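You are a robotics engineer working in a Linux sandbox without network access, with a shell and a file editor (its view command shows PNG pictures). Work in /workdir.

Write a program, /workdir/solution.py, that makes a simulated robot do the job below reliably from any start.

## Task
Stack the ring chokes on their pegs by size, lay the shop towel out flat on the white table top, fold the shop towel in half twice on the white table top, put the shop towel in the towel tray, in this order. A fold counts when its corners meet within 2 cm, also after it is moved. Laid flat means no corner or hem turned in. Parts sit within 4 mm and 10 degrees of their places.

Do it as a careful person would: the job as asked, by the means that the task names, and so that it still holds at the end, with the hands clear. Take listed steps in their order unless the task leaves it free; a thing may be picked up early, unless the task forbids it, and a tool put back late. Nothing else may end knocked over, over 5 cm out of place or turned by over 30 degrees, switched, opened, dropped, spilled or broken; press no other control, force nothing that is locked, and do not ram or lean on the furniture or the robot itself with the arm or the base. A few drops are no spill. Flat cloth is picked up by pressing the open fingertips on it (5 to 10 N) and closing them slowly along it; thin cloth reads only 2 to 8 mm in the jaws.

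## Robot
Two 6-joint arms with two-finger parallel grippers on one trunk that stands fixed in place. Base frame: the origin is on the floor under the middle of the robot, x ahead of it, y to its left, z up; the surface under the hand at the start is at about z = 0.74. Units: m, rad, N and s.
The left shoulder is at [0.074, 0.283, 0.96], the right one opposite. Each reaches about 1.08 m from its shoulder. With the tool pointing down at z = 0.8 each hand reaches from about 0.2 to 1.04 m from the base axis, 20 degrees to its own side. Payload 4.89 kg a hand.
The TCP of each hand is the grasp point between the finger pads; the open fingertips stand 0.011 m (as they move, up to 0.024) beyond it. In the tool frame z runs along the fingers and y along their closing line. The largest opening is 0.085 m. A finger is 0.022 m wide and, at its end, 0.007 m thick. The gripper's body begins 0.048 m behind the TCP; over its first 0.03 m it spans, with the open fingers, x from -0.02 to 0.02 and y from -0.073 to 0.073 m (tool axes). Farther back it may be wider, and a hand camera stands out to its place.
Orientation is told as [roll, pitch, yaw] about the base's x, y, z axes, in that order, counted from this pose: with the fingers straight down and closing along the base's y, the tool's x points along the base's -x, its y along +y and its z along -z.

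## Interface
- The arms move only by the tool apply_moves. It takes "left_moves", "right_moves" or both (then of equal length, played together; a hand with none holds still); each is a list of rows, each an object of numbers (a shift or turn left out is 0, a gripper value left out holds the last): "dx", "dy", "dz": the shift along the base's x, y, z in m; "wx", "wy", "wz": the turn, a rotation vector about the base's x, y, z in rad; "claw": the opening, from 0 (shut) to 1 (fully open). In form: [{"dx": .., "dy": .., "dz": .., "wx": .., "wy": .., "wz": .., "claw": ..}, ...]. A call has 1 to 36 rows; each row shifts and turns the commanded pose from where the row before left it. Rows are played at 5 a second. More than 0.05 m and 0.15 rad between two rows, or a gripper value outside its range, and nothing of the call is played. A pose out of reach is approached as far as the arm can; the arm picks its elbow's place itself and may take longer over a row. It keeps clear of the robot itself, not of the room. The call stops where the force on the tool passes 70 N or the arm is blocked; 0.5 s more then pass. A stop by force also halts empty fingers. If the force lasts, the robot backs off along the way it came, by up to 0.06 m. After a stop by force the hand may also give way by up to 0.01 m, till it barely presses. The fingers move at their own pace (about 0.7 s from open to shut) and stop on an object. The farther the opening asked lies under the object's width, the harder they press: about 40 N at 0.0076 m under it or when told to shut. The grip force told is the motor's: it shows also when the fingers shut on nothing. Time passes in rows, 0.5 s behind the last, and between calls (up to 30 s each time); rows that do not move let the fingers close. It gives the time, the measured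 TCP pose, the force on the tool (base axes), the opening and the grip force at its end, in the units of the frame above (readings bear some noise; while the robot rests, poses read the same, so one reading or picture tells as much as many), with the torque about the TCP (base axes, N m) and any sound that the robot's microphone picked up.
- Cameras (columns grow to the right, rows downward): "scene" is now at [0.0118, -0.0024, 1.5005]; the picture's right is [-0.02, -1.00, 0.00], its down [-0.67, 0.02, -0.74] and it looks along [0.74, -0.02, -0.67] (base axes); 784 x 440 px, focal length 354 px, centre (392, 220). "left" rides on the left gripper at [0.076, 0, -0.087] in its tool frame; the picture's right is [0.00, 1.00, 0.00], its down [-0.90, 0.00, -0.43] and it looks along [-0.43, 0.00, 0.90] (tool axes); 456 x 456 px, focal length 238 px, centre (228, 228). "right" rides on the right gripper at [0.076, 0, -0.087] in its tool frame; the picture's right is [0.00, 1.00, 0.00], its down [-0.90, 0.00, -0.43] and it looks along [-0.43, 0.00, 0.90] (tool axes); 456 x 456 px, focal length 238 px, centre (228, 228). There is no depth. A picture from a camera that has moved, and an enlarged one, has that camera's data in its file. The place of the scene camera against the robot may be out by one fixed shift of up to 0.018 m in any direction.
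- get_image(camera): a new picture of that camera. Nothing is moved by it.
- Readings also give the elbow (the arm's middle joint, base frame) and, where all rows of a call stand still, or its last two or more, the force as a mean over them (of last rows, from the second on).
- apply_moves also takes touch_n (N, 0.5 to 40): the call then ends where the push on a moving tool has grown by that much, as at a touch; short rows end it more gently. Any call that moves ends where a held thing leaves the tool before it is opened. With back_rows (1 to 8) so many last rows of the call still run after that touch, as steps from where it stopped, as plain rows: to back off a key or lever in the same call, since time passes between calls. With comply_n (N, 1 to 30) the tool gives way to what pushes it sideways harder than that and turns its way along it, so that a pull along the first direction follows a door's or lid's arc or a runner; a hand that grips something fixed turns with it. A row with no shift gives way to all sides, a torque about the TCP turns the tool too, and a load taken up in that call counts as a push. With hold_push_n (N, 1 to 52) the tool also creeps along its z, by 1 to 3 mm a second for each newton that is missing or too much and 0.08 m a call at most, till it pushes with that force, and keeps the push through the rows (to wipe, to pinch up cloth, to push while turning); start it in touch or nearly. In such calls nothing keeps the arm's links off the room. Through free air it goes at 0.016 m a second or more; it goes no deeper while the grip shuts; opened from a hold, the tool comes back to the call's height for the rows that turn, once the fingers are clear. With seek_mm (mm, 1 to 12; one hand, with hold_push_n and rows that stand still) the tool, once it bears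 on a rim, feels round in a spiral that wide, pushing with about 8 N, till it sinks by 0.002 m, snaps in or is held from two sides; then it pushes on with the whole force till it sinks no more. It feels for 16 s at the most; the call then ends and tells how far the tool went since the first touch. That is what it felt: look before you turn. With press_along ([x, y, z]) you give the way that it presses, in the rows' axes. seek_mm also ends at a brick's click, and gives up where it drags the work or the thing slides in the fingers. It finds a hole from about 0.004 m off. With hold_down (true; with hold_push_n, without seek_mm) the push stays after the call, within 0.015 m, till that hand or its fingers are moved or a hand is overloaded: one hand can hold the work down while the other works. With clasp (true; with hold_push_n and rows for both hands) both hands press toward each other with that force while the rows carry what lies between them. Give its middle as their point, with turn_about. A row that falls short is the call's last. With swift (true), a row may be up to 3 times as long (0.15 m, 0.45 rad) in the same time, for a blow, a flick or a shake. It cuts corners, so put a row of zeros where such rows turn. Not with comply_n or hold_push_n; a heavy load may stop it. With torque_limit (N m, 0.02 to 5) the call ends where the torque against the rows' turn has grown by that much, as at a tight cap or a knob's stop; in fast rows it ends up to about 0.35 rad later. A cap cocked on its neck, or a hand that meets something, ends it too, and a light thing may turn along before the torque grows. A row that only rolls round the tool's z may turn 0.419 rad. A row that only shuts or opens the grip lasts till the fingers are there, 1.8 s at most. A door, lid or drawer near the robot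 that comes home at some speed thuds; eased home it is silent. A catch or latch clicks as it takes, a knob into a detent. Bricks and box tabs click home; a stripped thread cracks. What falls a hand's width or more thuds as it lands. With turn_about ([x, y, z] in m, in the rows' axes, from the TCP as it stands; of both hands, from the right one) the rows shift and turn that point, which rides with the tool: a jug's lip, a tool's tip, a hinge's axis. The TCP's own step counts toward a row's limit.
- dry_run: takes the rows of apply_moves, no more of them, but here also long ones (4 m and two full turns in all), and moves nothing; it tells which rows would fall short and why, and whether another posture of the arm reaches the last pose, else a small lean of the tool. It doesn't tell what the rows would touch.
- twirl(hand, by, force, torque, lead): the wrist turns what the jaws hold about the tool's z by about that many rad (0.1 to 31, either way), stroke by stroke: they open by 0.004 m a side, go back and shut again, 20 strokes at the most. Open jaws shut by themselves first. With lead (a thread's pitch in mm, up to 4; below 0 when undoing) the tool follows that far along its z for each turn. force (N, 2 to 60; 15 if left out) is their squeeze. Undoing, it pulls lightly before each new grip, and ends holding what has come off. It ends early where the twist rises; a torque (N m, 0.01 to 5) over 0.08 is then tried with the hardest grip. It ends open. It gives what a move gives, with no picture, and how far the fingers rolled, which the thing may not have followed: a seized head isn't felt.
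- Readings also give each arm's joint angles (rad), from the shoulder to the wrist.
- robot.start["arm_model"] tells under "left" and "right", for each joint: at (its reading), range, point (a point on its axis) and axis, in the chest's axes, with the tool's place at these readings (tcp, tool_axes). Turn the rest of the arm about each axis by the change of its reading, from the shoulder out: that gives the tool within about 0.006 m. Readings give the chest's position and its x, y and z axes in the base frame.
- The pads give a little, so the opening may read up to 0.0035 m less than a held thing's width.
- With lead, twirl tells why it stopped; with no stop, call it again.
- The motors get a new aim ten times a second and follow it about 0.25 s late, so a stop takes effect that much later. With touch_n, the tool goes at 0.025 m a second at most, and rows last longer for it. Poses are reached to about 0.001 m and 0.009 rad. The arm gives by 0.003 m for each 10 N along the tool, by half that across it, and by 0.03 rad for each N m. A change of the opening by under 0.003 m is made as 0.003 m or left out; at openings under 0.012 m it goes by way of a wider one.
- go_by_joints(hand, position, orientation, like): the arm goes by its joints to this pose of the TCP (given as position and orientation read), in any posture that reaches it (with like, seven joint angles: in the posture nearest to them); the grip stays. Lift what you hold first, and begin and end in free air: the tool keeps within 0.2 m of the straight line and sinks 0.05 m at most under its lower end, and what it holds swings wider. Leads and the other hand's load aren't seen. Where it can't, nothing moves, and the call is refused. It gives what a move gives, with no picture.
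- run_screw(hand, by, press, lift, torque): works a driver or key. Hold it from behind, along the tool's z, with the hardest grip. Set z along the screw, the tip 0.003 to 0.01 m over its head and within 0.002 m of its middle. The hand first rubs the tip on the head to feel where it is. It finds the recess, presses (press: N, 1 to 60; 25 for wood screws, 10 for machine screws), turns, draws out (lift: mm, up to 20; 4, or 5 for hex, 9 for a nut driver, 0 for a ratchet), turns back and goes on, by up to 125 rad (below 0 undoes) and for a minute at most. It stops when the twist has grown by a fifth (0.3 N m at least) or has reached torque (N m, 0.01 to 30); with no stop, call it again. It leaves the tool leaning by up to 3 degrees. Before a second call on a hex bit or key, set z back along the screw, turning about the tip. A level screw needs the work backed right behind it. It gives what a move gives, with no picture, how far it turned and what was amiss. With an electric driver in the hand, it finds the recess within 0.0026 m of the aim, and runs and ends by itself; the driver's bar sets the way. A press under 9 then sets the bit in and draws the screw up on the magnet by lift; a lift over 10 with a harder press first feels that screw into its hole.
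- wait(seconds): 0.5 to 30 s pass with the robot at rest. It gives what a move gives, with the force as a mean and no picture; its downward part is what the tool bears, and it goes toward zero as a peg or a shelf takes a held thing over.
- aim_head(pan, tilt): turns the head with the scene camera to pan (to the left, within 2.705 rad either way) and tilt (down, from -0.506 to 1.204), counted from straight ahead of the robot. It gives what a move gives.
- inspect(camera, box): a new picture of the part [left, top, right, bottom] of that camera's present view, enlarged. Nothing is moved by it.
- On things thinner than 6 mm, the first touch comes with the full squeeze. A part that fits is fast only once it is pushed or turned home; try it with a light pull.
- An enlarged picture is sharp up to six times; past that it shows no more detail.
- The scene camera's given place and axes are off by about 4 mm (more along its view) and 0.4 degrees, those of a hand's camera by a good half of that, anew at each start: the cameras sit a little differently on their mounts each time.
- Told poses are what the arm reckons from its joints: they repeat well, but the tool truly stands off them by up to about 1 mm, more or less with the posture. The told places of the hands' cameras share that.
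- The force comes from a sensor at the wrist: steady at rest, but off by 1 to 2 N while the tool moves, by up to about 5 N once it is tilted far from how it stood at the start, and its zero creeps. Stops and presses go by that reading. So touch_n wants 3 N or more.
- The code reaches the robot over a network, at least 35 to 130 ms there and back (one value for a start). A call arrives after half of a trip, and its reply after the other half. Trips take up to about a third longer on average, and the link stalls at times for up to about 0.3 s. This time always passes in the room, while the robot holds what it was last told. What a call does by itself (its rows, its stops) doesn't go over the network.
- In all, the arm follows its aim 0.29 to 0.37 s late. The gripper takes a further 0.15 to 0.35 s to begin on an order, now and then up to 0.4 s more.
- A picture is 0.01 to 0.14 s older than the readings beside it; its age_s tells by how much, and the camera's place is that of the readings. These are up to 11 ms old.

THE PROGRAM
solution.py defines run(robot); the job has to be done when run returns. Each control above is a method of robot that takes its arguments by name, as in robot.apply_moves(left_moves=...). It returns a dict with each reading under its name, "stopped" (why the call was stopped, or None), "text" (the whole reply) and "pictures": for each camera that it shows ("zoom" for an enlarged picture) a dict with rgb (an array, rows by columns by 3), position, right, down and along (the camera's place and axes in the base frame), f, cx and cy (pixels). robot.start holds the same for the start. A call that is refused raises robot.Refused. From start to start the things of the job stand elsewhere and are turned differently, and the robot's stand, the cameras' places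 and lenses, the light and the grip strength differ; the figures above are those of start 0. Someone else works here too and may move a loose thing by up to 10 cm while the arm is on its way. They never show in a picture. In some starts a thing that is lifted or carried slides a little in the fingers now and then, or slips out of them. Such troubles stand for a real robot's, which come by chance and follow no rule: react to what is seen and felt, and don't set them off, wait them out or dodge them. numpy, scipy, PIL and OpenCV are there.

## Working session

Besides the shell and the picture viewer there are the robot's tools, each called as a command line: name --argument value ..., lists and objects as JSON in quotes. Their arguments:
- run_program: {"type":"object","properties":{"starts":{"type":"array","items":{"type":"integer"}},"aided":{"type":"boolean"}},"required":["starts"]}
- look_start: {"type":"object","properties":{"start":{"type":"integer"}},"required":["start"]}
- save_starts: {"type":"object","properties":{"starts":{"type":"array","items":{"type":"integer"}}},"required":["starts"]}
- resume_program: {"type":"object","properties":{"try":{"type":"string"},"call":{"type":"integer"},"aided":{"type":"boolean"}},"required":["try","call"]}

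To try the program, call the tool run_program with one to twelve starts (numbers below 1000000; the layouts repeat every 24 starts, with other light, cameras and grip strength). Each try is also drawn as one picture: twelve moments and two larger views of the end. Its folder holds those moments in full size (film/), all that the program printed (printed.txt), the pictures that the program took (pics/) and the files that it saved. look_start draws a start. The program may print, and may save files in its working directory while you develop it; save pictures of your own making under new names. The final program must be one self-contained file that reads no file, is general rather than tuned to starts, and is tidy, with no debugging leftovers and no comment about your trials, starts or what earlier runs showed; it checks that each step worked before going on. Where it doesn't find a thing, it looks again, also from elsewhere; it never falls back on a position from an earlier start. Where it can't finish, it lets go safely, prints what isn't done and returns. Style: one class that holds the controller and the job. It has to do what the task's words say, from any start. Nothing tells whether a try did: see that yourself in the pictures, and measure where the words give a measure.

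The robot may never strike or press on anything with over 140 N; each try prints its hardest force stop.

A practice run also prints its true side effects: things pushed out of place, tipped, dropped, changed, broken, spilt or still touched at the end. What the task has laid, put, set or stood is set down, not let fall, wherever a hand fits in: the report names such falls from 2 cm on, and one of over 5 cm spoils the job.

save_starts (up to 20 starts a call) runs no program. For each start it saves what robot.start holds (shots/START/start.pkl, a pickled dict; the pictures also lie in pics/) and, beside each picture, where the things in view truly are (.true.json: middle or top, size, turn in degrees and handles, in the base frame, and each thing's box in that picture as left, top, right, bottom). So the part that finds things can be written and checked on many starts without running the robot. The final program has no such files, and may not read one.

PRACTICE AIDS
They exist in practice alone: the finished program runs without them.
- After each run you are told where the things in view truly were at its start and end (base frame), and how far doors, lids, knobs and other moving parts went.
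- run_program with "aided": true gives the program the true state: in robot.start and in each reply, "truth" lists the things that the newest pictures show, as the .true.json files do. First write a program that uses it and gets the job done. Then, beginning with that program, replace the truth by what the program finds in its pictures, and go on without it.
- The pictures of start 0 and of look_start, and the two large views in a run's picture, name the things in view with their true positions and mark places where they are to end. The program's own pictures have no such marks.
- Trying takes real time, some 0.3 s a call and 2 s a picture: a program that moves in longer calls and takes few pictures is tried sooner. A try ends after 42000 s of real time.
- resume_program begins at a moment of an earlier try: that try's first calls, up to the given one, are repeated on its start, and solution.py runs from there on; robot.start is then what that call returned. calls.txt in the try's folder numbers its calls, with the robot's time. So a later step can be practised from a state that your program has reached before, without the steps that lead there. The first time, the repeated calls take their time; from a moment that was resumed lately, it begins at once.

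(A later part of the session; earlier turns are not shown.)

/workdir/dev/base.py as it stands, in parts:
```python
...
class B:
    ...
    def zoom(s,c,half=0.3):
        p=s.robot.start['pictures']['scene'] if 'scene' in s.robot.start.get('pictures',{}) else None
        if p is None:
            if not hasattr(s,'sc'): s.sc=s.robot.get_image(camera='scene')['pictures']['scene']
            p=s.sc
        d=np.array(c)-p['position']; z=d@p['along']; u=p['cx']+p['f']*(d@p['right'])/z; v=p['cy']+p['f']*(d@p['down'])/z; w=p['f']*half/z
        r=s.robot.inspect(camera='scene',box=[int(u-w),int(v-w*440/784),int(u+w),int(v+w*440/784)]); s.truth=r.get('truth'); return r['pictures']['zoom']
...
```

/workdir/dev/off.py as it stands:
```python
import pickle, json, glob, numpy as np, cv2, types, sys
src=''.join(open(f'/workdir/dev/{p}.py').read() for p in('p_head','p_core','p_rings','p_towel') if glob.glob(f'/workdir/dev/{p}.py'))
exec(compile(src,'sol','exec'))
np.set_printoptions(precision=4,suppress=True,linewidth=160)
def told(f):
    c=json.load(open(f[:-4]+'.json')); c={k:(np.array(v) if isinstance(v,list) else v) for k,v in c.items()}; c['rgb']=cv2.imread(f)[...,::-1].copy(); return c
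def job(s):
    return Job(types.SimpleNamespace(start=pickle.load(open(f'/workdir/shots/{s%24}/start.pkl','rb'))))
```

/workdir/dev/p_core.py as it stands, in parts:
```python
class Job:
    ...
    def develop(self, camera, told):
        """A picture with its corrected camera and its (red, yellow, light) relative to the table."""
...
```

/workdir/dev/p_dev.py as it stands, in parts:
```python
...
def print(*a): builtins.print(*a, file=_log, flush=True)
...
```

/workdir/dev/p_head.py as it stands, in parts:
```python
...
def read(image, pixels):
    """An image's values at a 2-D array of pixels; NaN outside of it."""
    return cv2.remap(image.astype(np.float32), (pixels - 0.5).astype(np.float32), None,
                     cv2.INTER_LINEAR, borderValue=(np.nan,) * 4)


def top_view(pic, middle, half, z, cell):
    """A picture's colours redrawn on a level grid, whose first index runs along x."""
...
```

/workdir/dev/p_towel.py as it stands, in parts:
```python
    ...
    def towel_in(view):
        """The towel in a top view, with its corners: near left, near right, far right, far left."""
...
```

View /workdir/dev/v.png

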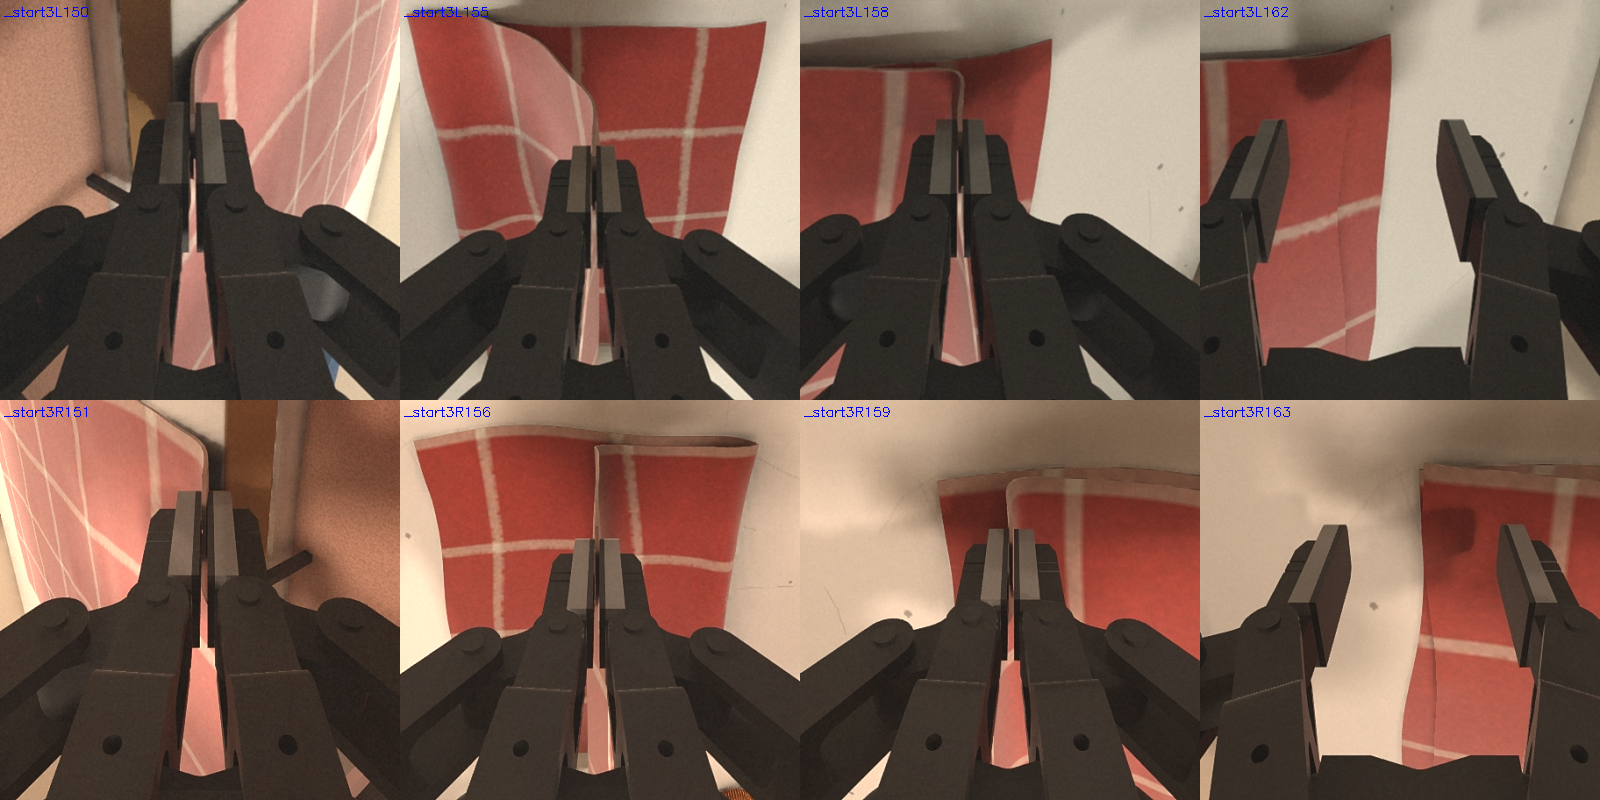

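```bash
cd /workdir
cat > dev/t15.py <<'E'
from off import *
import re
T=[]
for s in (0,1,2,3,4,5,6,7,8,9,15,17):
    L=open(f'/workdir/runs/018_start{s}/log.txt').read(); L=L[L.index('FLAT t'):]
    m=re.search(r'take t\d+ n(\d+).*?(\[\[.*\]\])',L); n=int(m.group(1)); C=np.array(eval(m.group(2)))/1000
    plan=np.array(re.search(r'plan \[(.*?)\]',L).group(1).split(),float)
    calls=[l.split() for l in open(f'/workdir/runs/018_start{s}/calls.txt')]
    k=sum(c[-1]=='inspect' for c in calls[:n])
    f=sorted(glob.glob(f'/workdir/runs/018_start{s}/pics/*zoom.png'))[k-1]
    J=job(s); J.table=np.array([[.59,-.7],[1.19,.5]]); pic=J.develop('scene',told(f))
    t=J.towel_in(top_view(pic,C[:,:2].mean(0),0.31,0.742,0.001))
    A=np.linalg.lstsq(np.c_[t.corners,np.ones(4)],plan[6:14].reshape(4,2)/1000,rcond=None)[0]   # stands in for the calibration
    O=np.c_[t.outline,np.ones(len(t.outline))]@A
    def side(i):
        return np.roll(O,-t.indices[i],axis=0)[:(t.indices[(i+1)%4]-t.indices[i])%len(O)]
    prof=lambda h,a,b:[round(1000*(h[int(p*(len(h)-1)),0]-np.interp(h[int(p*(len(h)-1)),1],sorted([a[1],b[1]]),[x for _,x in sorted([(a[1],a[0]),(b[1],b[0])])]))) for p in np.linspace(0.02,.98,9)]
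    far,near=side(2),side(0)
    print(s,'far',prof(far,C[1],C[2]),round(1000*(np.median(far[:,0])-C[1:3,0].mean()),1),'near',prof(near,C[3],C[0]),round(1000*(np.median(near[:,0])-C[[0,3],0].mean()),1),'bias',plan[-1])
E
cd dev && python3 t15.py
```

```text
0 far [6, -3, -4, 2, 4, 3, 1, 2, 1] 1.2 near [2, 6, 9, 7, 7, 6, 5, -2, -4] 6.1 bias 1.0
1 far [5, -3, -6, 1, 4, 3, 3, 4, 2] 1.6 near [4, 8, 11, 8, 8, 8, 7, 0, 0] 7.2 bias -1.0
2 far [2, -4, -6, 0, 2, 0, -2, -1, -2] -1.7 near [2, 6, 10, 9, 10, 10, 8, -3, -1] 8.5 bias -1.0
3 far [-1, -7, -8, -1, 2, 1, 1, 1, 0] -1.3 near [1, 3, 6, 4, 4, 3, 2, -6, -7] 2.5 bias 4.0
4 far [5, 2, 0, 5, 7, 5, 3, 4, 2] 3.8 near [4, 8, 12, 10, 10, 11, 10, 2, 2] 9.4 bias -2.0
5 far [6, -1, -3, 3, 5, 3, 2, 2, 1] 2.5 near [3, 8, 11, 10, 11, 10, 9, -2, -1] 9.5 bias -1.0
6 far [1, -6, -8, -1, 2, 1, 0, 0, -1] -1.3 near [-1, 7, 10, 8, 8, 7, 7, -1, -1] 7.0 bias -1.0
7 far [9, 3, 0, 6, 8, 6, 4, 5, 4] 4.3 near [-1, 3, 8, 5, 6, 5, 4, -4, -5] 4.1 bias 1.0
8 far [10, 2, -2, 4, 6, 4, 3, 2, 1] 2.8 near [9, 6, 10, 9, 10, 9, 9, 1, 0] 8.1 bias -2.0
9 far [8, 2, -1, 4, 6, 5, 2, 3, 1] 4.1 near [2, 5, 10, 8, 9, 9, 7, 0, 0] 7.5 bias -1.0
15 far [9, 2, 0, 7, 10, 8, 7, 7, 6] 6.8 near [0, 3, 6, 5, 6, 5, 4, -3, -6] 3.8 bias 2.0
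17 far [8, 1, 0, 5, 7, 5, 4, 3, 2] 3.8 near [6, 7, 9, 8, 8, 8, 6, -1, -2] 6.5 bias -1.0
```

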